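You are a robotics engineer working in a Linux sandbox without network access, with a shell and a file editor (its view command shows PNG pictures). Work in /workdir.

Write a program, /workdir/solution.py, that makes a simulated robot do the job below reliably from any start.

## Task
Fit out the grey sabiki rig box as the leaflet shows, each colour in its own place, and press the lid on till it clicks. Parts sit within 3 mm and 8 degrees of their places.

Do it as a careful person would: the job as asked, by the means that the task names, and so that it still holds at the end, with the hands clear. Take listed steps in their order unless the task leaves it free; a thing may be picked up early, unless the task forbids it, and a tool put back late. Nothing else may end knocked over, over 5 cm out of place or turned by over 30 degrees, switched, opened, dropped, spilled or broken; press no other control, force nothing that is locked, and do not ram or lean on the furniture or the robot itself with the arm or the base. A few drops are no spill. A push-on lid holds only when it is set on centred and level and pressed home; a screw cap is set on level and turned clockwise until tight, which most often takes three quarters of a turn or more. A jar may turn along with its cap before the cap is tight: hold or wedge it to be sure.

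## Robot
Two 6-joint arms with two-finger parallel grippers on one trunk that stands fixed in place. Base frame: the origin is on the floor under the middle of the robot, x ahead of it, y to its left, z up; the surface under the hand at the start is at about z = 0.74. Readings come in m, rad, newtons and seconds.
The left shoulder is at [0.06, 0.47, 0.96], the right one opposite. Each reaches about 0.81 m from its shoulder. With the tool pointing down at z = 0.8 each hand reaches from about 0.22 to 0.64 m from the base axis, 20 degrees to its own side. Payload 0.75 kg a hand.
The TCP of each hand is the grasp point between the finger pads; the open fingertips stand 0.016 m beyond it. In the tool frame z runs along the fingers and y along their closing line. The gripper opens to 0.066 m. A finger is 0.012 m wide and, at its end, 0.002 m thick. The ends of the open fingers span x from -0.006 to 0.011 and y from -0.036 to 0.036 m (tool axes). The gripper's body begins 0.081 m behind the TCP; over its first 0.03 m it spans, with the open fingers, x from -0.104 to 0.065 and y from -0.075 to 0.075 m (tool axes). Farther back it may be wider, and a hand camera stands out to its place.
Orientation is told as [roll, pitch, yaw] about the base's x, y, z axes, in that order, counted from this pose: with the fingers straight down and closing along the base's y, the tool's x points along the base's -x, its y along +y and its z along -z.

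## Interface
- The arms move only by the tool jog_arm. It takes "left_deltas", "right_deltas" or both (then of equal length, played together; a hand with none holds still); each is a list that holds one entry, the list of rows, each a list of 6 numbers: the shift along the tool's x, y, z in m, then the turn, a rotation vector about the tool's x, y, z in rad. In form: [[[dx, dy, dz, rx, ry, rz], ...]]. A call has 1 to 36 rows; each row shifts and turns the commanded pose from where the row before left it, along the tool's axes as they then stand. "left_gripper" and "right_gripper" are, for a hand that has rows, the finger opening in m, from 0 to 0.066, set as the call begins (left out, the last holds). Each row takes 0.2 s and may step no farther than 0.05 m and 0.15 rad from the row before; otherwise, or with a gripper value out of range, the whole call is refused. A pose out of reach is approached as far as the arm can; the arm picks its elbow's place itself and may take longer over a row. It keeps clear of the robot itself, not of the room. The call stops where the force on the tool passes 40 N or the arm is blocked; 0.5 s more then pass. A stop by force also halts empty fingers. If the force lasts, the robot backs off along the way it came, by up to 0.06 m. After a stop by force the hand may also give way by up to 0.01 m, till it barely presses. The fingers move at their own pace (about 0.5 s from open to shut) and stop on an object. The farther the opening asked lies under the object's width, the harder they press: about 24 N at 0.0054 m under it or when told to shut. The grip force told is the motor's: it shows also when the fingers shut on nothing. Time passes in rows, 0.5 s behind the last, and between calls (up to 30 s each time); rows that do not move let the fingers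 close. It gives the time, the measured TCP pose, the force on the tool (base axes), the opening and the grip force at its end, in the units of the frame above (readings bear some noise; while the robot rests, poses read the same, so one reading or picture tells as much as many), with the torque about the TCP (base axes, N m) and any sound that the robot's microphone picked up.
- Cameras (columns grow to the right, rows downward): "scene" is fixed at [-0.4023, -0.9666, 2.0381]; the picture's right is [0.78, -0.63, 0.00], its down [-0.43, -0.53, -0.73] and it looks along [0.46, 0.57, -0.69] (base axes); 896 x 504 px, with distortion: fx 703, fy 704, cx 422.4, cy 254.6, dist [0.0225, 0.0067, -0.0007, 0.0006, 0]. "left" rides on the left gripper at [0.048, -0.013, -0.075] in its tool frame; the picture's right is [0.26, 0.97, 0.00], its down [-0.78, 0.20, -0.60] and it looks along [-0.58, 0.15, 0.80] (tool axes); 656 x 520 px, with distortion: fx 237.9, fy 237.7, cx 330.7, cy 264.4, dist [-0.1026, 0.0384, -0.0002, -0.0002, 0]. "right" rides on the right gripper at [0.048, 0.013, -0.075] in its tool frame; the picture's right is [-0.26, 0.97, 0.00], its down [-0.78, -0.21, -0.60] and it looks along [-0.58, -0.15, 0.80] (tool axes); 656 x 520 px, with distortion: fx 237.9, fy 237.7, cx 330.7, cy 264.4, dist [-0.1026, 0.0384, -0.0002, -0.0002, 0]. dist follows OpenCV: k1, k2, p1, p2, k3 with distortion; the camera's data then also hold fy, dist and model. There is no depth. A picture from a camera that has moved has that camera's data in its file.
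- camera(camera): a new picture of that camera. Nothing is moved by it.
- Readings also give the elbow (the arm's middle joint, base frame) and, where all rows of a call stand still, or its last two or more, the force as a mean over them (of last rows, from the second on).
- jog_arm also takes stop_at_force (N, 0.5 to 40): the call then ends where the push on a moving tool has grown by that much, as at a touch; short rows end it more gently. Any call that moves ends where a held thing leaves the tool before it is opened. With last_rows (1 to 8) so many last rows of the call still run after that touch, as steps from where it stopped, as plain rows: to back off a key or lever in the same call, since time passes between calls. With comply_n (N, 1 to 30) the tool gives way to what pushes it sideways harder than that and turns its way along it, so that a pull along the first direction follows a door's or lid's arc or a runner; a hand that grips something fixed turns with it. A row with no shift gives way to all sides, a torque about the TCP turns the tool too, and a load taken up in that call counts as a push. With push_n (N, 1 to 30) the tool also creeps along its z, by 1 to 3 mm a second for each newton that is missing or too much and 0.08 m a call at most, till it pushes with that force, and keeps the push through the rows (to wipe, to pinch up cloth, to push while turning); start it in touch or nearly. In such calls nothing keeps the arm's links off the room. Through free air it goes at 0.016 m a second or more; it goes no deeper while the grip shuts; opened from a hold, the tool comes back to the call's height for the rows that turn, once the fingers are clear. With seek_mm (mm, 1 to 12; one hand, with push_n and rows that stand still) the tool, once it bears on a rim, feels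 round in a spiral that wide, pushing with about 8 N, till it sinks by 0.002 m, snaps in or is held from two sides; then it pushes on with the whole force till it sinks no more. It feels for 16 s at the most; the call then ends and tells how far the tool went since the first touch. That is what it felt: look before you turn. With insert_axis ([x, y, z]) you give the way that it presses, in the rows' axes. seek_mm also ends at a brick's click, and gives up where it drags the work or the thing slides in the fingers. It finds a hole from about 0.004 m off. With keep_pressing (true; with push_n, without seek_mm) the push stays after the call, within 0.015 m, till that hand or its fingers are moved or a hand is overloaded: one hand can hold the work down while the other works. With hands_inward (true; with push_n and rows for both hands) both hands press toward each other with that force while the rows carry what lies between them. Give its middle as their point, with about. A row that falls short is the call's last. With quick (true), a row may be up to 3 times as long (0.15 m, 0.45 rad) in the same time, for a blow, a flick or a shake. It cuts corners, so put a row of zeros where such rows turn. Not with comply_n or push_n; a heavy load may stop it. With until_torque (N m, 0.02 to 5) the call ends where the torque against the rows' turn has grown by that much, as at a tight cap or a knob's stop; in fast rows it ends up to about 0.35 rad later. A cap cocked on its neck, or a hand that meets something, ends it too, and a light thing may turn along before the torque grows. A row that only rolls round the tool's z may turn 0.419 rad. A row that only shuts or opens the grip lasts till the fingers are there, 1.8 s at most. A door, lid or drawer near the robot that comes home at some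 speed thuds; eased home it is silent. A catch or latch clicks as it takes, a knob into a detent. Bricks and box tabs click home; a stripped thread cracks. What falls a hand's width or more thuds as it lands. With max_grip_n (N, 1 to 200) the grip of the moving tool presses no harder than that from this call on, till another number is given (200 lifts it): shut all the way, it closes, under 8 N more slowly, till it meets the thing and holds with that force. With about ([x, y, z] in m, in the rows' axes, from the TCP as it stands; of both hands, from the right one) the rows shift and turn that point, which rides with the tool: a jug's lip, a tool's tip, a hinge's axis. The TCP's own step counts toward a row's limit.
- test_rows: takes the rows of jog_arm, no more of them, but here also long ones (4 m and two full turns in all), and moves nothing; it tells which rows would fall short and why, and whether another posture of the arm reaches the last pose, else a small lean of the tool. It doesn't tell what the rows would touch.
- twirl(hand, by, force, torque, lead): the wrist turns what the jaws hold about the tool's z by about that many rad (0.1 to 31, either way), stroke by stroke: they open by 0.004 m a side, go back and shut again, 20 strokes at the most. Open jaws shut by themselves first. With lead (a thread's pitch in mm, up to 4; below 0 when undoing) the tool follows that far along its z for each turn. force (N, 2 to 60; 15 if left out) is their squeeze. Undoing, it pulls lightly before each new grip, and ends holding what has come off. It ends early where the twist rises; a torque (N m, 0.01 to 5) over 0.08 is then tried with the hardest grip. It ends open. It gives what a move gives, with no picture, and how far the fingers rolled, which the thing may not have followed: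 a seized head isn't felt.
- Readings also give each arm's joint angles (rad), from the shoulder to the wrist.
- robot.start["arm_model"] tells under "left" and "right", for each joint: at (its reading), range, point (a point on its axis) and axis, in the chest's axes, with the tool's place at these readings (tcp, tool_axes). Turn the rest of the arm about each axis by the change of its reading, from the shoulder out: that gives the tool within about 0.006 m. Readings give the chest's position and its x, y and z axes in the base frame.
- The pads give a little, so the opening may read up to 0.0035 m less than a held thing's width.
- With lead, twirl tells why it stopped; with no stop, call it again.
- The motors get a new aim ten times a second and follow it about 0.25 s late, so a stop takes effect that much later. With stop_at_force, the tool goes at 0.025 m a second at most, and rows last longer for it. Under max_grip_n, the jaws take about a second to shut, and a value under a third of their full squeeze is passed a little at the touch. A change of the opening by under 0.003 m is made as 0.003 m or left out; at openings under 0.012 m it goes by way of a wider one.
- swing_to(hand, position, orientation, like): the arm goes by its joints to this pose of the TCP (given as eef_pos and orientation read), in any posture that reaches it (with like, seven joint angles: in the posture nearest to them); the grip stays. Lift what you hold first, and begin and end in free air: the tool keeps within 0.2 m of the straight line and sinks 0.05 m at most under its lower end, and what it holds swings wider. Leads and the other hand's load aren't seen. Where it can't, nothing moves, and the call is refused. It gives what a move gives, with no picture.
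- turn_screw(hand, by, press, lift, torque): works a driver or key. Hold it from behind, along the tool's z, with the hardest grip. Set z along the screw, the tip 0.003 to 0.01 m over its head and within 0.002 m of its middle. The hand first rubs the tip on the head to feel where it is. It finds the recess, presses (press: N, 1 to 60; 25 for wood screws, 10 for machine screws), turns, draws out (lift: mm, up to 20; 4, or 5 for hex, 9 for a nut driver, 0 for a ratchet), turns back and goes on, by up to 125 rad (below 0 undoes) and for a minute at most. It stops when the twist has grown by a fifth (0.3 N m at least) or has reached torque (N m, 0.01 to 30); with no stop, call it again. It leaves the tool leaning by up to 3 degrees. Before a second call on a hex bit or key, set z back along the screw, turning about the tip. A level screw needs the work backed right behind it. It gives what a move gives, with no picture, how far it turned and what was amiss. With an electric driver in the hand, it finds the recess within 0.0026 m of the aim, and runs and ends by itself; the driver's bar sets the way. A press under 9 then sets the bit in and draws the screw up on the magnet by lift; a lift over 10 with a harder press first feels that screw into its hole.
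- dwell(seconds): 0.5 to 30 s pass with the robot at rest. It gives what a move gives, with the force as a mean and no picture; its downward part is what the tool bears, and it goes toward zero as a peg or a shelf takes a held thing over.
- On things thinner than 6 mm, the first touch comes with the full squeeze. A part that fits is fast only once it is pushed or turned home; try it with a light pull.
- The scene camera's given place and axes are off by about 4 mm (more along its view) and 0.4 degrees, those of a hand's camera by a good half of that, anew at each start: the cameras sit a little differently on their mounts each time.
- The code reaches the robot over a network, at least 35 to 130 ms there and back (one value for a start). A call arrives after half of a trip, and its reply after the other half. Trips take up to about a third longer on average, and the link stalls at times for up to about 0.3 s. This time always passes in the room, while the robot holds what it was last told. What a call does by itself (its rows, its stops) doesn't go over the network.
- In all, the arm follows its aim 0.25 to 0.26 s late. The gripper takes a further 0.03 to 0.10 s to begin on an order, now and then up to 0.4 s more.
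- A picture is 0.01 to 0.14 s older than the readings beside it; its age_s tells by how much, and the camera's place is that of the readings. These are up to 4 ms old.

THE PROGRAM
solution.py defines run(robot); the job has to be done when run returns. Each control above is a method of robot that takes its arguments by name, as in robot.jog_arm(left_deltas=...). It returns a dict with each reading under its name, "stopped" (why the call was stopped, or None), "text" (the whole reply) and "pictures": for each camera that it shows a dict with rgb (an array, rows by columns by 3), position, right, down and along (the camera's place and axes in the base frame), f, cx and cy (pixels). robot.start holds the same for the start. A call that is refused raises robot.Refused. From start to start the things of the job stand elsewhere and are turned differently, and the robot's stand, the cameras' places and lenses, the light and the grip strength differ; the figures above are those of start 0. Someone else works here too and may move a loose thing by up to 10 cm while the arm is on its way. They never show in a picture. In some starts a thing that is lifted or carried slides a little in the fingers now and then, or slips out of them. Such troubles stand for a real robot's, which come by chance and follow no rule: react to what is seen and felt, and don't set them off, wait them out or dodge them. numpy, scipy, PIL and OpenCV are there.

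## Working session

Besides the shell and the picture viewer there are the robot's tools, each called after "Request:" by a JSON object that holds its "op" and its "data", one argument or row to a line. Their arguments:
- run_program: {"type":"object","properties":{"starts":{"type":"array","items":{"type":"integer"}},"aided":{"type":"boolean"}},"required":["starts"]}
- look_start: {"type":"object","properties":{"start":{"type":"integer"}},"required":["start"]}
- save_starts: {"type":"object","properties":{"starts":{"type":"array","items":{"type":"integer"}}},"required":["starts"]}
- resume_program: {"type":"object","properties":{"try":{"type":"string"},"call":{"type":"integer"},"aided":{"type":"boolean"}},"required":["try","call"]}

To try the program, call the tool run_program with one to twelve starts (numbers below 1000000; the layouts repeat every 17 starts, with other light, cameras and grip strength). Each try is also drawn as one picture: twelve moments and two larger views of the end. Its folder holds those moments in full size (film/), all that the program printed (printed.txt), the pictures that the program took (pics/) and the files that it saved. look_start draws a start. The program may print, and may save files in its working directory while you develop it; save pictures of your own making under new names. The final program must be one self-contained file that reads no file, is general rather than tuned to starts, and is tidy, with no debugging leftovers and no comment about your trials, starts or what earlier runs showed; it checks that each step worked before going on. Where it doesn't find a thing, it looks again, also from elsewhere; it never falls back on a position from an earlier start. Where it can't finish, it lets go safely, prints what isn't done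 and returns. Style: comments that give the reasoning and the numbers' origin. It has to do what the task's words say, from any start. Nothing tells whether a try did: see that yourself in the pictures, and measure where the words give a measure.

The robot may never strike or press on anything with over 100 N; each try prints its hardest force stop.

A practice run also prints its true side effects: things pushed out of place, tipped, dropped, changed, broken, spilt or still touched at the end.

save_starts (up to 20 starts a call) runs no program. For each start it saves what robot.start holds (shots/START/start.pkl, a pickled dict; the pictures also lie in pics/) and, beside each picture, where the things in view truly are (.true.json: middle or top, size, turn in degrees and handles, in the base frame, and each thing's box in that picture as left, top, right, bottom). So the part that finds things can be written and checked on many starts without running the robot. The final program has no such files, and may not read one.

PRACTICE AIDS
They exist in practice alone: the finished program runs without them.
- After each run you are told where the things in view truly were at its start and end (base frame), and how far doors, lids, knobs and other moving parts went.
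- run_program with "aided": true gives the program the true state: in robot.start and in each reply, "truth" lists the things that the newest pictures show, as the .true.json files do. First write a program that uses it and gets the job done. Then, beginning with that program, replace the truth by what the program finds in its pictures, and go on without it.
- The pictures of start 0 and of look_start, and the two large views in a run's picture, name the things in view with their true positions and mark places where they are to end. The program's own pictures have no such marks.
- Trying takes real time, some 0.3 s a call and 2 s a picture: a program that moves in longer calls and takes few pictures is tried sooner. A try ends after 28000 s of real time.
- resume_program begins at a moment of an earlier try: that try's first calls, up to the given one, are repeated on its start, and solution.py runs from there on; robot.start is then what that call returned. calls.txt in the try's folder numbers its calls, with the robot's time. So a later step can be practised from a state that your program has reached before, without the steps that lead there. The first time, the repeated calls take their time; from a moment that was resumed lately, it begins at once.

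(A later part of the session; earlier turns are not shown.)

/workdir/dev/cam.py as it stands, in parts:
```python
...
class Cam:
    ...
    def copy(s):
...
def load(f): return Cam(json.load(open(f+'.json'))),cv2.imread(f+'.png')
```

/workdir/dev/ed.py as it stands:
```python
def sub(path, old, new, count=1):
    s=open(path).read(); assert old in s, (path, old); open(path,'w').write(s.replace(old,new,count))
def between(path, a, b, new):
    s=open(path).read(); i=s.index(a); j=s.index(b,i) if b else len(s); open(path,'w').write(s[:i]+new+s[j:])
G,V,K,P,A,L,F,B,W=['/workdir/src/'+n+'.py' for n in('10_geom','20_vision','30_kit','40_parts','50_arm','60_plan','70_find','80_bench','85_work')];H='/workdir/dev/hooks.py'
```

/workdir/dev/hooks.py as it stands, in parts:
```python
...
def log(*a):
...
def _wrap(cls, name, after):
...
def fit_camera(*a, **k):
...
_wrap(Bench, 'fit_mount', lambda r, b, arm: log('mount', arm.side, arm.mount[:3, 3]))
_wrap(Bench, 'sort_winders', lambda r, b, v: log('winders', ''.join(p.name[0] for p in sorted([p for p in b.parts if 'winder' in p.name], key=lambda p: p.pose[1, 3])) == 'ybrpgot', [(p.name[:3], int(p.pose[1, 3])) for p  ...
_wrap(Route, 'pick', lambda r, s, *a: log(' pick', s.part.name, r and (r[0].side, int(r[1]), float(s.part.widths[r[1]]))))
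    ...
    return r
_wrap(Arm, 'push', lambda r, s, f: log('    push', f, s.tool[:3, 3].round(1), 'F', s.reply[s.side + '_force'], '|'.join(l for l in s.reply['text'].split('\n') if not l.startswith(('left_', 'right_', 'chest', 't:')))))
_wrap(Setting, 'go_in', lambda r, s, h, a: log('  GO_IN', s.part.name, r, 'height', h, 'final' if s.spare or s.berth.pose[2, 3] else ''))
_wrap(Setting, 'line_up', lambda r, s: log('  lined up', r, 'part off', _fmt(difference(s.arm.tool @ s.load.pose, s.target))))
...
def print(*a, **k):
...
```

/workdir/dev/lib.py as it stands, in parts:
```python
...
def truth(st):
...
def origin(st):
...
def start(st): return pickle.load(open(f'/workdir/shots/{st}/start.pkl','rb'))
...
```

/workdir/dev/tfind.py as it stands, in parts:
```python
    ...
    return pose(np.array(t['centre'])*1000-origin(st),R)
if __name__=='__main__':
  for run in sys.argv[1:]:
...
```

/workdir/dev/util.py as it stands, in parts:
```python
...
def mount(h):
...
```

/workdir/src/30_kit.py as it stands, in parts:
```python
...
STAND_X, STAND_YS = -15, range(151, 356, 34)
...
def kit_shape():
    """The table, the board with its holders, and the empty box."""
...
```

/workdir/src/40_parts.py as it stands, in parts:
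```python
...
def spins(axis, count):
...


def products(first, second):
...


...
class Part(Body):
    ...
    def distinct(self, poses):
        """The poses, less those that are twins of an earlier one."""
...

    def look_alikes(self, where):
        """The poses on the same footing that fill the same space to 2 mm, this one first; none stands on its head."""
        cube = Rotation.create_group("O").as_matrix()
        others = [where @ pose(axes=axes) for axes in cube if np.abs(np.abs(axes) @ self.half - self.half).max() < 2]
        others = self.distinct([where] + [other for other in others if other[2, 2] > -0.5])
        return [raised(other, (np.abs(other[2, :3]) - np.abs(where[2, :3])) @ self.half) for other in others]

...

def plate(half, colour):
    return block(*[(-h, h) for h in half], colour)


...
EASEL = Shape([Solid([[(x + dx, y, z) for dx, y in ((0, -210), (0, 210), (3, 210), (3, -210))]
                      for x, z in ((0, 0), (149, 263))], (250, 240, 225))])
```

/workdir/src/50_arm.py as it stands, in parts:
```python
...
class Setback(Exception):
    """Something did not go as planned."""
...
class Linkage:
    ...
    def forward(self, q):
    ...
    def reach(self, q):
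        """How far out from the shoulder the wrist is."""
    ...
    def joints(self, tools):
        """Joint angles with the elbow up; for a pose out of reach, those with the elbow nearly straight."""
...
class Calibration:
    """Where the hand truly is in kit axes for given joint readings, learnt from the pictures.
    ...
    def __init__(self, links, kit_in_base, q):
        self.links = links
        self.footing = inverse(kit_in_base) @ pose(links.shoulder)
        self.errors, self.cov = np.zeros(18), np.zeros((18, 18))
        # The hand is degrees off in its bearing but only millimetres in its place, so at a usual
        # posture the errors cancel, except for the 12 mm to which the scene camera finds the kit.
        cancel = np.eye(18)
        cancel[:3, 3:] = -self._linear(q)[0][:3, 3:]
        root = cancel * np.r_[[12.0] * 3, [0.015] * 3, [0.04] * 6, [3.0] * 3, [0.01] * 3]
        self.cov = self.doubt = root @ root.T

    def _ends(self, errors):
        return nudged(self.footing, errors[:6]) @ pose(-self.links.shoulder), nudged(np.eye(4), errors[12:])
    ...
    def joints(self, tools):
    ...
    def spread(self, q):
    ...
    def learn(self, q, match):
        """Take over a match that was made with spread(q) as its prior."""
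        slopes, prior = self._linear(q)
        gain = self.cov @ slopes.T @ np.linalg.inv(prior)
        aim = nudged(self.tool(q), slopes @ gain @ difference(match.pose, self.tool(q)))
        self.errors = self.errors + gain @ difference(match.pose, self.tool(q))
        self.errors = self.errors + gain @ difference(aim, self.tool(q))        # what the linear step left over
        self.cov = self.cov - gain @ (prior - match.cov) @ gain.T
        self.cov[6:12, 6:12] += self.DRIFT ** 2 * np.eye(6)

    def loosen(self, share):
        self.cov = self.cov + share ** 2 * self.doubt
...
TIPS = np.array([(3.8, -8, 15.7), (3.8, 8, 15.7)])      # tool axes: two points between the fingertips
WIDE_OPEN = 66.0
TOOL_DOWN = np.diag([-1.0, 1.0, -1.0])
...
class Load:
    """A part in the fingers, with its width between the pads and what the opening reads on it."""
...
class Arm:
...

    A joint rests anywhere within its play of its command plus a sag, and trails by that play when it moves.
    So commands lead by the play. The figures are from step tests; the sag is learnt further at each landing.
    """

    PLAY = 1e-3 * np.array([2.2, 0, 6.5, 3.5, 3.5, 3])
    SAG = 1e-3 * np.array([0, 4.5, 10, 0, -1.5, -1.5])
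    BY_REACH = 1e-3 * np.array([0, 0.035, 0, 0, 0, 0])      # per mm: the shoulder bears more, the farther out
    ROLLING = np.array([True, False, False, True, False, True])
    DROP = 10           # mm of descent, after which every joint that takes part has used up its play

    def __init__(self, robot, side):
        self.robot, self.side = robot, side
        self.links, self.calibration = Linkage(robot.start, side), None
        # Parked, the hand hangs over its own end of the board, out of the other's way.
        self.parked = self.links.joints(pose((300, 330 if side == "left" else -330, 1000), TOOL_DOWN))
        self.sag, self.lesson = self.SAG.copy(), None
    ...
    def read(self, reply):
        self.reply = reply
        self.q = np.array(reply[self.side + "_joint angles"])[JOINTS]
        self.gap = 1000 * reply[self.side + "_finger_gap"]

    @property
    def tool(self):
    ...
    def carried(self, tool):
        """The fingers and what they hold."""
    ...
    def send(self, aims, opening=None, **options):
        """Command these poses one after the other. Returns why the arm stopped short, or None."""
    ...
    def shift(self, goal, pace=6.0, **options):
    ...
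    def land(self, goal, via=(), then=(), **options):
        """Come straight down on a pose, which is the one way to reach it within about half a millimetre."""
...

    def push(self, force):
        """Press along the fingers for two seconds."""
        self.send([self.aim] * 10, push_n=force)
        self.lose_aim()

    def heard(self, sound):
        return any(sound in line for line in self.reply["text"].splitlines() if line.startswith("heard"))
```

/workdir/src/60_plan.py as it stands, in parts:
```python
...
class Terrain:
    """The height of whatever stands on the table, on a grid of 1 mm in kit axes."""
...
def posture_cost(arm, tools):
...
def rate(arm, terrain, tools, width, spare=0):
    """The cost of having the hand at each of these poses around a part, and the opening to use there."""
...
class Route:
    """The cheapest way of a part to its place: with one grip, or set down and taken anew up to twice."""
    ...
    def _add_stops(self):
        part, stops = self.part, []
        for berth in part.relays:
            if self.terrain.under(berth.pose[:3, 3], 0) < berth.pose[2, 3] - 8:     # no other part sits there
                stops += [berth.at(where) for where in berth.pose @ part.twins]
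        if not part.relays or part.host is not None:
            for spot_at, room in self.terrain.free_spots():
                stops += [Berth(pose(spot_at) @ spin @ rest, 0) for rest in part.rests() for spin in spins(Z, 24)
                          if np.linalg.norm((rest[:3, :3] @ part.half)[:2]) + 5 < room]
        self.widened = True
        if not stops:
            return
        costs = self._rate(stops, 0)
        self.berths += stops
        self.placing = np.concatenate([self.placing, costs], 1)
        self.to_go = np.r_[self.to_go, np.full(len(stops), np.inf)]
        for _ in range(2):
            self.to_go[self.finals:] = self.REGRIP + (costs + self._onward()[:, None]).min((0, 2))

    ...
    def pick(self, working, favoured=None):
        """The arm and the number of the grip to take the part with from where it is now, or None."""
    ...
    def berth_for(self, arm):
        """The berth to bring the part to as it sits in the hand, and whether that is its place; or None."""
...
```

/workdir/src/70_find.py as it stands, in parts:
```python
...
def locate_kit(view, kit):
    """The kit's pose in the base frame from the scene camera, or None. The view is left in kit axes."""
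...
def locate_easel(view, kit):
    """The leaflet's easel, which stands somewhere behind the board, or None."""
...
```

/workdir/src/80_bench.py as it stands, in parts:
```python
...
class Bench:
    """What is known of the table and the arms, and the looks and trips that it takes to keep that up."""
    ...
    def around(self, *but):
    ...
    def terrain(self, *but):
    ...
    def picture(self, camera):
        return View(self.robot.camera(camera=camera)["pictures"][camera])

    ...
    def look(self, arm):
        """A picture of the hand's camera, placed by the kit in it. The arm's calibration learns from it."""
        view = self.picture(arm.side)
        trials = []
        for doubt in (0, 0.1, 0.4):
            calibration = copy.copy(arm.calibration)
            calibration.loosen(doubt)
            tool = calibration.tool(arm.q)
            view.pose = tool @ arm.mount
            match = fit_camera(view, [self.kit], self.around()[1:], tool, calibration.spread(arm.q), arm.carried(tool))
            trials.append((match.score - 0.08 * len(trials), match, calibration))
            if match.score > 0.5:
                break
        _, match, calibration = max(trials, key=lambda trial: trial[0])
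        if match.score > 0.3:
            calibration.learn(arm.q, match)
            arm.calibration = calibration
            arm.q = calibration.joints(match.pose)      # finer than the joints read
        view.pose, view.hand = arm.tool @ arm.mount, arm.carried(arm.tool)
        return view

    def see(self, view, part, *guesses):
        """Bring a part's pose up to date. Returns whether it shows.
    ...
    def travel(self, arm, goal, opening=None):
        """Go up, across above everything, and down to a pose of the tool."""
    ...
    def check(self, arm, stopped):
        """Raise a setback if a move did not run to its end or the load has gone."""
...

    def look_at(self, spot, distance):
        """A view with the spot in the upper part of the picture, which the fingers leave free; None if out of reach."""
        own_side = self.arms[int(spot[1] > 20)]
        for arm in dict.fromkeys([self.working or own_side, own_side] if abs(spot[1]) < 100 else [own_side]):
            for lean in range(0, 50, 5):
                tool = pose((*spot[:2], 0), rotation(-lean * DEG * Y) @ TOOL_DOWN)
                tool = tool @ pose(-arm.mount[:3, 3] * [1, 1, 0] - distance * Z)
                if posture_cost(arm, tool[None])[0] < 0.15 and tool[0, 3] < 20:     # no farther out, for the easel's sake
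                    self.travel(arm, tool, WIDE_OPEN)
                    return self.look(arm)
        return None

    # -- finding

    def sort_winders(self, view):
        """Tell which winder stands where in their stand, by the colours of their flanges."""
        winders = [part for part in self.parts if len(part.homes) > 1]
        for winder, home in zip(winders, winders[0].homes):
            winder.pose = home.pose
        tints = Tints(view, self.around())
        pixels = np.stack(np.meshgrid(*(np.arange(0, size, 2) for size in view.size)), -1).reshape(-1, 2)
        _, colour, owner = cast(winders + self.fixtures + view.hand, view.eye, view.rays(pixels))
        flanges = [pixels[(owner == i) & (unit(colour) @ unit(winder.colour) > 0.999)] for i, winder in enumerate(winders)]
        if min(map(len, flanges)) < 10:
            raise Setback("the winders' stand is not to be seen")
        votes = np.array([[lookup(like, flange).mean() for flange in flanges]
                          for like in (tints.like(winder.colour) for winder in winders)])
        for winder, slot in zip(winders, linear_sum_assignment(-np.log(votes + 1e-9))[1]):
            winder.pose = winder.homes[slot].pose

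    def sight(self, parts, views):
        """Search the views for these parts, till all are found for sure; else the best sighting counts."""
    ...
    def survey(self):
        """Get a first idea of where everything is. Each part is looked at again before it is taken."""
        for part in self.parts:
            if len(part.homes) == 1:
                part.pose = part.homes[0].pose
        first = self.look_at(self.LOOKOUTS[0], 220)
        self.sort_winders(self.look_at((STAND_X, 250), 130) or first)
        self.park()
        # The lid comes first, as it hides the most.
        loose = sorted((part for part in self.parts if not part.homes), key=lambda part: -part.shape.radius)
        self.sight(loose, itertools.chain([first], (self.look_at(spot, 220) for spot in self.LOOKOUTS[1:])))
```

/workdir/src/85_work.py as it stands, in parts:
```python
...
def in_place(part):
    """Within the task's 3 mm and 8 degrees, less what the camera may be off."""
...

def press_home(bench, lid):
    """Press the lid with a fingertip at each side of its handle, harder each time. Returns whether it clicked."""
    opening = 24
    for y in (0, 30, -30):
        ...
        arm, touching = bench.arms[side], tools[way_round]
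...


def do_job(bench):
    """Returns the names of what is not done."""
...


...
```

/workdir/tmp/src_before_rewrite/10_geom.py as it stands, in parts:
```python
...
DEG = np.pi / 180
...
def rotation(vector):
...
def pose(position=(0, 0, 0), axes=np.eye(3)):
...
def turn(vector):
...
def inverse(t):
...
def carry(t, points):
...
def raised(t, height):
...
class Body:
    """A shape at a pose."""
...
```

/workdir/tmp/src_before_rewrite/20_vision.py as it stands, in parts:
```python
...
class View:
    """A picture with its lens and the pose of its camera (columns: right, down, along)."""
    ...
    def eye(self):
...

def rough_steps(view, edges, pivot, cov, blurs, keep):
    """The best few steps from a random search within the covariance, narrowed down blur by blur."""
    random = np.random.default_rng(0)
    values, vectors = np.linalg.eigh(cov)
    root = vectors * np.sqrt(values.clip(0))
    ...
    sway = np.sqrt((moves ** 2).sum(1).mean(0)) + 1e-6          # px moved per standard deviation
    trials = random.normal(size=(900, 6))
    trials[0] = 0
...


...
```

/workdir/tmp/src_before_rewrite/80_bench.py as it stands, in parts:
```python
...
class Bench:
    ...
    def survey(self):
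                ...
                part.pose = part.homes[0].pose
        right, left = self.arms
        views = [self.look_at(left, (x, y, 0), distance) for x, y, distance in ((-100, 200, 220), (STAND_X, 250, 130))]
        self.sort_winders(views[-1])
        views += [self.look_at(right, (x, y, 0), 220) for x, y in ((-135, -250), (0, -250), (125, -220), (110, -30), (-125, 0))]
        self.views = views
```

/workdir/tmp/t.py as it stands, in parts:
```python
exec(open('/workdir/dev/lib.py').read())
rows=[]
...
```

```bash
cd /workdir && cat > tmp/edit.py <<'EOF'
exec(open('/workdir/dev/ed.py').read())
# ---- parts
between(P, "    def look_alikes(self, where):", "def plate(half, colour):", '''    def righted(self, where):
        """The twin of a pose that has the same side up as one of the rests, so that their grips agree."""
        twins, ups = where @ self.fine_twins, np.array([rest[2, :3] for rest in self.rests])
        kept = np.einsum("nii->n", self.fine_twins)
        return twins[((twins[:, 2, :3] @ ups.T).max(1) + 1e-4 * kept).argmax()]

    def look_alikes(self, where):
        """The poses on the same footing that fill the same space to 2 mm, this one first; none stands on its head."""
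        cube = Rotation.create_group("O").as_matrix()
        others = [where @ pose(axes=axes) for axes in cube if np.abs(np.abs(axes) @ self.half - self.half).max() < 2]
        others = self.distinct([where] + [self.righted(other) for other in others if other[2, 2] > -0.5])
        return [raised(other, (np.abs(other[2, :3]) - np.abs(where[2, :3])) @ self.half) for other in others]

    @functools.cached_property
    def rests(self):
        """The poses in which it can lie on a level top at the origin, twins left out."""
        found = []
        for vector in (0 * X, X, -X, Y, -Y, 2 * X):
            lying = turn(vector * np.pi / 2)
            up = lying[2, :3]
            footprint = np.sort(self.half[np.abs(up) < 0.5])
            height = -(self.shape.corners @ up).min()
            steady = footprint[0] > 0.2 * height and (height <= min(self.half.max() / 1.2, 30) or up[2] > 0.5)
            if steady and not any((self.twins[:, :3, :3] @ up @ other[2, :3]).max() > 0.99 for other in found):
                found.append(raised(lying, height))
        return found


''')
for f in (F, L):
    s=open(f).read().replace(".rests()", ".rests");open(f,'w').write(s)

# ---- first registration
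sub(V, '''def rough_steps(view, edges, pivot, cov, blurs, keep):
    """The best few steps from a random search within the covariance, narrowed down blur by blur."""
    random = np.random.default_rng(0)
''', '''RANDOM = np.random.default_rng(0)


def rough_steps(view, edges, pivot, cov, blurs, keep):
    """The best few steps from a random search within the covariance, narrowed down blur by blur."""
''')
s=open(V).read().replace("random.normal(", "RANDOM.normal(");open(V,'w').write(s)
sub(V, "trials = RANDOM.normal(size=(900, 6))", "trials = RANDOM.normal(size=(int(np.clip(2 * sway @ sway, 900, 5000)), 6))")
sub(A, '''        self.cov = self.doubt = root @ root.T
''', '''        self.cov = self.doubt = root @ root.T
        self.learnt = False
''')
sub(A, '''        self.cov[6:12, 6:12] += self.DRIFT ** 2 * np.eye(6)
''', '''        self.cov[6:12, 6:12] += self.DRIFT ** 2 * np.eye(6)
        self.learnt = True
''')
between(B, "        trials = []\n        for doubt in (0, 0.1, 0.4):", "            calibration.learn(arm.q, match)", '''        # The first match is searched for widely, and all later ones build on it. So it has to be a good one.
        doubts, toll, least = ((0, 0.1, 0.4), 0.08, 0.3) if arm.calibration.learnt else ((0.5, 1, 1, 1.5, 1.5), 0, 0.42)
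        trials = []
        for doubt in doubts:
            calibration = copy.copy(arm.calibration)
            calibration.loosen(doubt)
            tool = calibration.tool(arm.q)
            view.pose = tool @ arm.mount
            match = fit_camera(view, [self.kit], self.around()[1:], tool, calibration.spread(arm.q), arm.carried(tool))
            trials.append((match.score - toll * len(trials), match, calibration))
            if match.score > 0.5:
                break
        _, match, calibration = max(trials, key=lambda trial: trial[0])
        if match.score > least:
''')
between(B, "    def look_at(self, spot, distance):", "    # -- finding", '''    def look_at(self, spot, distance, arm=None):
        """A view with the spot in the upper part of the picture, which the fingers leave free; None if out of reach."""
        own_side = self.arms[int(spot[1] > 20)]
        for arm in [arm] if arm else [self.working or own_side, own_side] if abs(spot[1]) < 100 else [own_side]:
            for lean in range(0, 50, 5):
                tool = pose((*spot[:2], 0), rotation(-lean * DEG * Y) @ TOOL_DOWN)
                tool = tool @ pose(-arm.mount[:3, 3] * [1, 1, 0] - distance * Z)
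                if posture_cost(arm, tool[None])[0] < 0.15 and tool[0, 3] < 20:     # no farther out, for the easel's sake
                    self.travel(arm, tool, WIDE_OPEN)
                    return self.look(arm)
        return None

    def first_look(self, arm, spots):
        """Look from high up till the arm knows where it is."""
        for spot in spots:
            view = self.look_at(spot, 220, arm)
            if arm.calibration.learnt:
                return view
        raise Setback(f"the {arm.side} hand's camera does not make out the kit")

''')
between(B, "        for part in self.parts:\n            if len(part.homes) == 1:", None, '''        right, left = self.arms
        winders = [part for part in self.parts if len(part.homes) > 1]
        for part in self.parts:
            if part.homes:
                part.pose = part.homes[winders.index(part) if part in winders else 0].pose
        views = [self.first_look(left, ((-100, 200), (-80, 60), (-130, 130)))]
        self.sort_winders(self.look_at((STAND_X, 250), 130) or views[0], winders)
        views.insert(0, self.first_look(right, ((-140, 10), (-60, -60), (-130, -130))))
        # The lid comes first, as it hides the most.
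        loose = sorted((part for part in self.parts if not part.homes), key=lambda part: -part.shape.radius)
        self.sight(loose, itertools.chain(views, (self.look_at(spot, 220) for spot in self.LOOKOUTS[2:])))
''')
sub(B, '''    def sort_winders(self, view):
        """Tell which winder stands where in their stand, by the colours of their flanges."""
        winders = [part for part in self.parts if len(part.homes) > 1]
        for winder, home in zip(winders, winders[0].homes):
            winder.pose = home.pose
''', '''    def sort_winders(self, view, winders):
        """Tell which winder stands where in their stand, by the colours of their flanges."""
''')
sub(H, "lambda r, b, v: log('winders'", "lambda r, b, v, w: log('winders'")

# ---- pressing
between(A, "    def push(self, force):", "    def heard(self, sound):", '''    def bear_down(self, force):
        """Bring the force on the tool toward this many N, straight up.

        A command that just lies deeper would also push sideways, since the arm is stiffest along its length.
        So each joint is led by the torque that is still missing there.
        """
        tip = self.links.forward(self.q) @ pose(TIPS.mean(0))
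        levers = [(self.links.forward(self.q + 1e-4 * e) @ pose(TIPS.mean(0)) - tip)[:3, 3] / 0.1 for e in np.eye(6)]
        lead = np.array(levers) @ (self.force - force * Z) / self.STIFFNESS
        command = self.links.joints(self.aim)
        return self.send([self.links.forward(command + share * lead) for share in (0.5, 1, 1, 1)])

''')
sub(A, '''    ROLLING = np''', '''    STIFFNESS = np.array([400, 400, 300, 70, 70, 70])       # N m per rad
    ROLLING = np''')
sub(A, '''        self.gap = 1000 * reply[self.side + "_finger_gap"]
''', '''        self.gap = 1000 * reply[self.side + "_finger_gap"]
        self.force = np.array(reply.get(self.side + "_mean force", reply[self.side + "_force"]))
''')
sub(A, '''    def heard(self, sound):
        return any(sound in line for line''', '''    def heard(self, *sounds):
        return any(sound in line for sound in sounds for line''')
between(W, "def press_home(bench, lid):", "def do_job(bench):", '''def pressing_pose(bench, point):
    """The arm and the tool's pose that set the shut fingertips on a point, leaning no more than the reach asks."""
    tools = products(spins(Z, 24), np.array([turn(lean * DEG * Y) for lean in range(-50, 51, 5)])) @ pose(axes=TOOL_DOWN)
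    lower_edge = np.where(tools[:, 2, :1] > 0, (-1.2, 0, 15.7), (8.8, 0, 15.7))
    tools[:, :3, 3] = point - np.einsum("nij,nj->ni", tools[:, :3, :3], lower_edge)
    costs = np.array([rate(arm, bench.terrain(), pose(8 * Z) @ tools, 0)[0] + 0.15 * (arm is not bench.working)
                      for arm in bench.arms])
    if not np.isfinite(costs.min()):
        raise Setback("the lid's handle is out of reach")
    side, number = np.unravel_index(costs.argmin(), costs.shape)
    return bench.arms[side], tools[number]


def press_home(bench, lid):
    """Press on the lid's handle, harder and harder till it clicks: in the middle, and if need be toward each end."""
    for y in (0, 25, -25):
        arm, touching = pressing_pose(bench, carry(lid.pose, (0, y, lid.half[2])))
        bench.travel(arm, raised(touching, 15), 0)
        bench.look(arm)
        bench.check(arm, arm.land(raised(touching, -2)))
        # The robot stops a push at 40 N, but only a moment later: the last step gets to about 45 N.
        for force in (10, 15, 20, 25, 30, 34, 37, 50):
            if arm.heard("snap", "click") or arm.bear_down(force):
                break
        clicked = arm.heard("snap", "click")
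        bench.check(arm, arm.shift(raised(touching, 25), pace=4))
        if clicked:
            return bench.see(bench.look(arm), lid, (0, 1, 1, (1, 1))) and in_place(lid)
    return False


''')
between(H, "_wrap(Arm, 'push'", "_wrap(Setting, 'go_in'", '''_wrap(Arm, 'bear_down', lambda r, s, f: log('    bear', f, s.tool[:3, 3].round(1), 'z', s.tool[:3, 2], 'F', s.force, 'M', s.reply[s.side + '_moment'], 'lag', (1e3 * (s.q - s.links.joints(s.aim))).round().astype(int)))
''')
EOF
python3 tmp/edit.py; cat > dev/tplan.py <<'EOF'
# offline plan of the whole job on the true layouts
exec(open('/workdir/dev/lib.py').read())
def easels():
    f='/workdir/tmp/easels.pkl'
    if not os.path.exists(f):
        E={}
        for st in range(17):
            v=View(start(st)['pictures']['scene']);kit=Body(kit_shape());locate_kit(v,kit);e=locate_easel(v,kit);E[st]=e and e.pose
        pickle.dump(E,open(f,'wb'))
    return pickle.load(open(f,'rb'))
def bench_of(st):
    class R: pass
    r=R();r.start=start(st);b=Bench(r);E=easels()[st]
    for a in b.arms: a.calibration=Calibration(a.links,pose(origin(st)),a.q)
    b.fixtures+=[Body(EASEL,E)] if E is not None else [];b.ground=Terrain(b.fixtures);T={t['name']:t for t in truth(st)}
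    for p in b.parts:
        if p.name=='lid': p.pose=pose((-25,-255,23)) if st!=14 else pose((-126,-279,23),rotation(Z*np.pi/2))
        elif 'winder' in p.name: p.pose=p.homes[['yellow','blue','red','purple','green','orange','teal'].index(p.name.split()[0])].pose
        elif p.homes: p.pose=p.homes[0].pose
        else:
            t=T[p.name];R=rotation(Z*(t['yaw']+90)*DEG)
            if t['tilt']>45: R=rotation(Z*t['yaw']*DEG)@rotation(X*np.pi/2)
            p.pose=p.righted(pose(np.array(t['centre'])*1000-origin(st),R))
    return b
def plan(b,p):
    out=[]
    for _ in range(5):
        r=Route(p,b.arms,b.terrain(p));c=r.pick(b.working)
        if c is None: out.append('NOPICK');break
        a,g=c;b.working=a;a.load=Load(p,inverse(p.grips[g]),p.widths[g],1);t0=p.pose@p.grips[g];ch=r.berth_for(a)
        if ch is None: out.append('NOBERTH');a.load=None;break
        p.pose=ch[0].pose;t1=p.pose@p.grips[g];a.load=None
        out.append('%s%s%d>%d'%(a.side[0],'' if p.grip_costs[g]<1 else '!',np.degrees(np.arccos(-t0[2,2].clip(-1,1))),np.degrees(np.arccos(-t1[2,2].clip(-1,1))))+('' if ch[1] else '@%d,%d'%tuple(p.pose[:2,3])))
        if ch[1]: return '+'.join(out)
    p.pose=p.place;return '+'.join(out)+'***'
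if __name__=='__main__':
  for st in map(int,sys.argv[1:]):
    b=bench_of(st);t=time.time();L=[]
    for p in b.parts: L.append(p.name[:2]+p.name.split()[-1][0]+':'+plan(b,p))
    try: a,T=pressing_pose(b,np.array([0,0,81.]));pr='%s%d'%(a.side[0],np.degrees(np.arccos(-T[2,2])))
    except Setback: pr='***'
    print(st,easels()[st] is not None and easels()[st][:2,3].round(),' '.join(l for l in L if '+' in l or '*' in l or '!' in l or max(map(int,l.split(':')[1][1:].split('>')))>30),'press',pr,'%.0fs'%(time.time()-t),flush=True)
EOF
python3 dev/tplan.py 15; (python3 dev/tplan.py 0 1 2 3 4 5 6 7 > tmp/o1 &  python3 dev/tplan.py 8 9 10 11 12 13 14 16 > tmp/o2; wait); cat tmp/o1 tmp/o2
```

```text
15 [161. -70.] lod:r!29>29 puw:l22>37@19,-60+r45>30 blw:l7>37 lil:r45>45 press l19 4s
0 [161.  12.] snc:r22>22@-137,-322+r52>37 puw:l0>30@19,30+r22>7 blw:l0>30@19,30+r22>7 tew:l0>30@19,30+r22>7 grw:l7>22@19,60+r29>14 press r14 8s
1 [146.  75.] puw:l7>37 lil:r37>37 press l10 4s
2 [160. -32.] puw:l7>37@19,-30+r22>7 blw:l7>22@19,0+r29>14 tew:l7>37 press r20 7s
3 [185.  19.] grt:r16>16@-136,-135+r37>52 puw:l7>37@19,-30+r22>7 blw:l7>22@19,0+r29>14 tew:l7>37 press r20 8s
4 [182.  41.] pit:NOPICK*** puw:l7>37@19,-30+r22>7 blw:l7>22@19,0+r29>14 tew:l7>37 press r20 7s
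5 [166. 101.] grt:l37>37 puw:l7>37@19,-30+r22>7 blw:l7>22@19,0+r29>14 tew:l7>37 press r20 6s
6 [159.  39.] puw:l7>37@19,-30+r22>7 blw:l7>22@19,0+r29>14 tew:l7>37 press r20 7s
7 [160.  75.] puw:l7>37@19,-30+r22>7 blw:l7>22@19,0+r29>14 tew:l7>37 press r20 7s
8 [163. -14.] puw:l7>37 lil:r37>37 press l10 4s
9 [162. -57.] puw:l7>37@19,-30+r22>7 blw:l7>22@19,0+r29>14 tew:l7>37 press r20 6s
10 [176.  32.] puw:l7>37 lil:r37>37 press l10 4s
11 [145.  75.] puw:l7>37@19,-30+r22>7 blw:l7>22@19,0+r29>14 tew:l7>37 press r20 6s
12 [168. -30.] puw:l7>37@19,-30+r22>7 blw:l7>22@19,0+r29>14 tew:l7>37 press r20 6s
13 [149. -70.] puw:l7>37@19,-30+r22>7 blw:l7>22@19,0+r29>14 tew:l7>37 press r20 7s
14 [179.   5.] puw:l7>37@19,-30+r22>7 blw:l7>22@19,0+r29>14 tew:l7>37 press r20 7s
16 [161.  73.] grt:r21>21@-136,-135+r37>52 puw:l7>37@19,-30+r22>7 blw:l7>22@19,0+r29>14 tew:l7>37 press r20 7s
```

```bash
cd /workdir && wc -l src/*.py && cat src/10_geom.py src/30_kit.py
```

```text
   193 src/10_geom.py
   259 src/20_vision.py
    62 src/30_kit.py
   264 src/40_parts.py
   305 src/50_arm.py
   220 src/60_plan.py
   164 src/70_find.py
   243 src/80_bench.py
   313 src/85_work.py
  2023 total
import copy
import functools
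import itertools

import cv2
import numpy as np
from scipy.optimize import linear_sum_assignment
from scipy.spatial.transform import Rotation

# ------------------------------------------------------------------ poses
# Lengths are millimetres and poses are 4 x 4 matrices throughout.

X, Y, Z = np.eye(3)
DEG = np.pi / 180


def unit(v):
    v = np.asarray(v, float)
    return v / np.maximum(np.linalg.norm(v, axis=-1, keepdims=True), 1e-12)


def rotation(vector):
    angle = np.linalg.norm(vector)
    if angle < 1e-12:
        return np.eye(3)
    x, y, z = np.asarray(vector) / angle
    k = np.array([[0, -z, y], [z, 0, -x], [-y, x, 0]])
    return np.eye(3) + np.sin(angle) * k + (1 - np.cos(angle)) * k @ k


def rotvec(matrix):
    return Rotation.from_matrix(matrix[:3, :3]).as_rotvec()


def pose(position=(0, 0, 0), axes=np.eye(3)):
    result = np.eye(4)
    result[:3, :3], result[:3, 3] = axes, position
    return result


def turn(vector):
    return pose(axes=rotation(vector))


def inverse(t):
    return pose(-t[:3, :3].T @ t[:3, 3], t[:3, :3].T)


def carry(t, points):
    return np.asarray(points, float) @ t[:3, :3].T + t[:3, 3]


def squared_up(axes):
    u, _, vt = np.linalg.svd(axes)
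    return u @ vt


def nudged(t, step):
    """The pose shifted by step[:3] and turned about its own origin by step[3:], both in outer axes."""
    return pose(t[:3, 3] + step[:3], rotation(step[3:]) @ t[:3, :3])


def difference(a, b):
    """The step that nudges pose b onto pose a."""
    return np.r_[a[:3, 3] - b[:3, 3], rotvec(a[:3, :3] @ b[:3, :3].T)]


def raised(t, height):
    return pose(t[:3, 3] + height * Z, t[:3, :3])


def spread(shift, angle, axes=np.eye(3), lever=np.zeros(3)):
    """Covariance of a step from standard deviations (mm, degrees) along the given axes.

    The lever leads from the point that the turns are about to the origin of what is stepped.
    """
    root = np.kron(np.eye(2), axes[:3, :3])
    root[:3, 3:] = np.cross(axes[:3, :3].T, lever).T
    root = root * np.r_[np.broadcast_to(shift, 3), np.broadcast_to(angle, 3) * DEG]
    return root @ root.T


# ------------------------------------------------------------------ shapes

class Solid:
    """A convex solid lofted through rings of corners, with points strewn along its edges.

    The light comes from above: 'shade' is the share of a level face's brightness that an upright one shows.
    """

    SPACING = 1.5

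    def __init__(self, rings, colour, smooth=False, drawn=True, shade=0.65):
        v = np.array(rings, float)
        k, n = v.shape[:2]
        w = np.roll(v, -1, 1)
        sides = np.cross(w[1:] - v[:-1], v[1:] - w[:-1]).reshape(-1, 3)
        caps = np.cross(v[[0, -1]], w[[0, -1]]).sum(1)
        normals = unit(np.vstack([sides, caps]))
        on_face = np.vstack([((v[1:] + w[1:] + v[:-1] + w[:-1]) / 4).reshape(-1, 3), v[[0, -1]].mean(1)])
        self.corners = v.reshape(-1, 3)
        self.centre = self.corners.mean(0)
        self.radius = np.linalg.norm(self.corners - self.centre, axis=1).max()
        self.normals = normals * np.sign(((on_face - self.centre) * normals).sum(1))[:, None]
        self.offsets = (self.normals * on_face).sum(1)
        self.colour, self.drawn, self.shade = np.array(colour, float), drawn, shade

        side = np.arange((k - 1) * n).reshape(k - 1, n)
        layers = np.vstack([np.full(n, side.size), side, np.full(n, side.size + 1)])
        start = np.vstack([v.reshape(-1, 3), v[:-1].reshape(-1, 3)])
        run = np.vstack([w.reshape(-1, 3), v[1:].reshape(-1, 3)]) - start
        faces = np.array([np.r_[layers[:-1].ravel(), side.ravel()],
                          np.r_[layers[1:].ravel(), np.roll(side, 1, 1).ravel()]])
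        # The facets of a round solid meet in edges that show only as its outline.
        sharp = np.r_[np.ones(k * n, bool), np.full(side.size, not smooth)]
        length = np.linalg.norm(run, axis=1)
        count = np.where(length < 0.3, 0, np.ceil(length / self.SPACING)).astype(int)
        edge = np.repeat(np.arange(len(run)), count)
        share = (np.arange(len(edge)) - np.repeat(np.cumsum(count) - count, count) + 0.5) / count[edge]
        self.edge_points = start[edge] + share[:, None] * run[edge]
        self.edge_runs = run[edge] / count[edge, None]
        self.edge_normals = self.normals[faces[:, edge]]
        self.edge_sharp = sharp[edge]


def block(xs, ys, zs, colour, **options):
    ring = [(xs[0], ys[0]), (xs[1], ys[0]), (xs[1], ys[1]), (xs[0], ys[1])]
    return Solid([[(x, y, z) for x, y in ring] for z in zs], colour, **options)


def lathe(profile, colour, at=(0, 0), facets=32, **options):
    """A solid of revolution about z; the profile is a list of (radius, z)."""
    angles = np.arange(facets) * 2 * np.pi / facets
    grow = 2 / (1 + np.cos(np.pi / facets))      # the facets straddle the true circle
    return Solid([np.c_[at[0] + r * grow * np.cos(angles), at[1] + r * grow * np.sin(angles), np.full(facets, z)]
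                  for r, z in profile], colour, smooth=True, **options)


def spot(radius, at, z, colour):
    """A round mark on a level face: a screw head, or the mouth of a hole."""
    return lathe([(radius, z - 1), (radius, z + 0.05)], colour, at, facets=24)


class Shape:
    """A rigid group of solids."""

    def __init__(self, solids):
        self.solids = solids
        drawn = [s for s in solids if s.drawn]
        self.points = np.vstack([s.edge_points for s in drawn])
        self.runs = np.vstack([s.edge_runs for s in drawn])
        self.normals = np.concatenate([s.edge_normals for s in drawn], 1)
        self.sharp = np.concatenate([s.edge_sharp for s in drawn])
        self.lots = np.arange(len(self.points)) * 0.618034 % 1     # evenly spread, for thinning out
        self.centres = np.array([s.centre for s in solids])
        self.radii = np.array([s.radius for s in solids])
        self.corners = np.vstack([s.corners for s in solids])
        self.radius = np.linalg.norm(self.corners, axis=1).max()


class Body:
    """A shape at a pose."""

    def __init__(self, shape, where=np.eye(4)):
        self.shape, self.pose = shape, where


def cast(bodies, eye, rays):
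    """Distance, shaded colour and body index of what each unit ray from the eye meets first."""
    depth = np.full(len(rays), np.inf)
    colour = np.tile(np.array(BACKGROUND, float), (len(rays), 1))
    owner = np.full(len(rays), -1)
    for index, body in enumerate(bodies):
        shape, origin, local = body.shape, carry(inverse(body.pose), eye), rays @ body.pose[:3, :3]
        toward = shape.centres - origin
        ahead = toward @ local.T
        near = (ahead ** 2 >= ((toward ** 2).sum(1) - shape.radii ** 2)[:, None]) & (ahead > -shape.radii[:, None])
        for solid, candidates in zip(shape.solids, near):
            rows = np.flatnonzero(candidates)
            if not len(rows):
                continue
            slope = solid.normals @ local[rows].T
            reach = (solid.offsets - solid.normals @ origin)[:, None] / np.where(slope == 0, 1e-12, slope)
            entries = np.where(slope < 0, reach, -np.inf)
            entry = entries.max(0)
            hit = (entry > 0) & (entry < np.where(slope < 0, np.inf, reach).min(0)) & (entry < depth[rows])
            rows = rows[hit]
            up = solid.normals[entries[:, hit].argmax(0)] @ body.pose[2, :3]
            depth[rows], owner[rows] = entry[hit], index
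            colour[rows] = solid.colour * (solid.shade + (1 - solid.shade) * up.clip(-0.2, 1))[:, None]
    return depth, colour, owner


# ------------------------------------------------------------------ the kit
# Kit axes: the origin lies on the board under the middle of the box, y runs along the box
# to the robot's left, z is up. Sizes were measured in close pictures of the kit; colours
# are those of a level face in plain light, and only their ratios count.

BACKGROUND, TABLE, BOARD = (150, 140, 130), (122, 137, 112), (218, 172, 118)
GREY, WOOD, BRASS, WHITE = (98, 96, 93), (165, 114, 70), (215, 175, 95), (240, 235, 225)

TABLE_Z, FLOOR_Z, SHOULDER_Z, LIP_Z = -18, 4, 18, 24
BAY_X, DIVIDER_X, WINDER_X = -31.5, -11, 19.5       # the three rows of the box, front to back
SLOT_YS = range(90, -91, -30)
GROOVE_YS, RING_YS = (6, -71), (-16, -49)

# Where the board's holders keep the parts that are not loose.
STAND_X, STAND_YS = -15, range(151, 356, 34)
STRIP_X, STRIP_YS = -155, {8: 270, 7: 190, 6: 310, 5: 230}      # by the sinker's radius
CLIP_X, CLIP_YS = -140, (-20, -65)
RAIL_X, RAIL_Y = 80, -250


def kit_shape():
    """The table, the board with its holders, and the empty box."""
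    solids = [block((-245, 500), (-900, 700), (-40, TABLE_Z), TABLE, drawn=False),
              block((-194.6, 104.4), (-379.3, 379.3), (TABLE_Z, 0), BOARD),
              block((-47, 47), (-108, 108), (0, FLOOR_Z), (62, 60, 58), drawn=False),
              block((STAND_X - 25, STAND_X + 25), (151, 355), (0, 0.1), (55, 42, 28), drawn=False),
              block((STRIP_X - 14.2, STRIP_X + 14.2), (170, 330), (0, 12), WOOD, shade=0.55)]
    solids += [spot(r + 1.3, (STRIP_X, y), 12, (50, 35, 25)) for r, y in STRIP_YS.items()]
    for y in RING_YS:
        solids += [lathe([(14.2, FLOOR_Z), (14.2, 14.5)], GREY, (BAY_X, y), shade=0.25),
                   spot(11.9, (BAY_X, y), 14.5, (45, 45, 44))]

    def add(colour, xs, ys, zs):
        solids.append(block(xs, ys, zs, colour, shade=0.35 if colour == GREY else 0.5))

    for s in (-1, 1):
        def band(middle, near, far):
            return middle + s * near, middle + s * far

        for x, y, zs in ((53.5, 114.5, (0, SHOULDER_Z)), (50, 111, (SHOULDER_Z, LIP_Z))):
            add(GREY, band(0, 47, x), (-y, y), zs)
            add(GREY, (-x, x), band(0, 108, y), zs)
        add(GREY, (-47, -16), band(0, 105, 108), (FLOOR_Z, 16))
        add(GREY, band(DIVIDER_X, 2.9, 4.9), (-108, 108), (FLOOR_Z, 10))
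        for y in SLOT_YS:
            add(GREY, (-6, 47), band(y, 8.9, 11), (FLOOR_Z, 20))
        for y in GROOVE_YS:
            add(GREY, (-47, -16), band(y, 2.9, 4.9), (FLOOR_Z, 16))
        add(WOOD, band(0, 54.4, 65.9), (-25, 25), (0, 9))
        add(WOOD, (-25, 25), band(0, 115.5, 127), (0, 9))
        for e in (-1, 1):
            add(GREY, band(DIVIDER_X, 2.9, 4.9), (e * 104, e * 108), (FLOOR_Z, LIP_Z))
            solids += [spot(3, (s * 60.1, e * 16), 9, BRASS), spot(3, (e * 16, s * 121.2), 9, BRASS)]
            add(WOOD, band(RAIL_X, 2.2, 8), (RAIL_Y + e * 65, RAIL_Y + e * 95), (0, 12))
        add(WOOD, band(STAND_X, 25.4, 33.1), (137.2, 369.4), (0, 13.8))
        for y in STAND_YS:
            add(WOOD, (STAND_X - 25.4, STAND_X + 25.4), band(y, 9.4, 13.2), (0, 14))
        for y in CLIP_YS:
            add(WOOD, (CLIP_X - 17, CLIP_X + 17), band(y, 1.8, 8), (0, 12))
    return Shape(solids)
```

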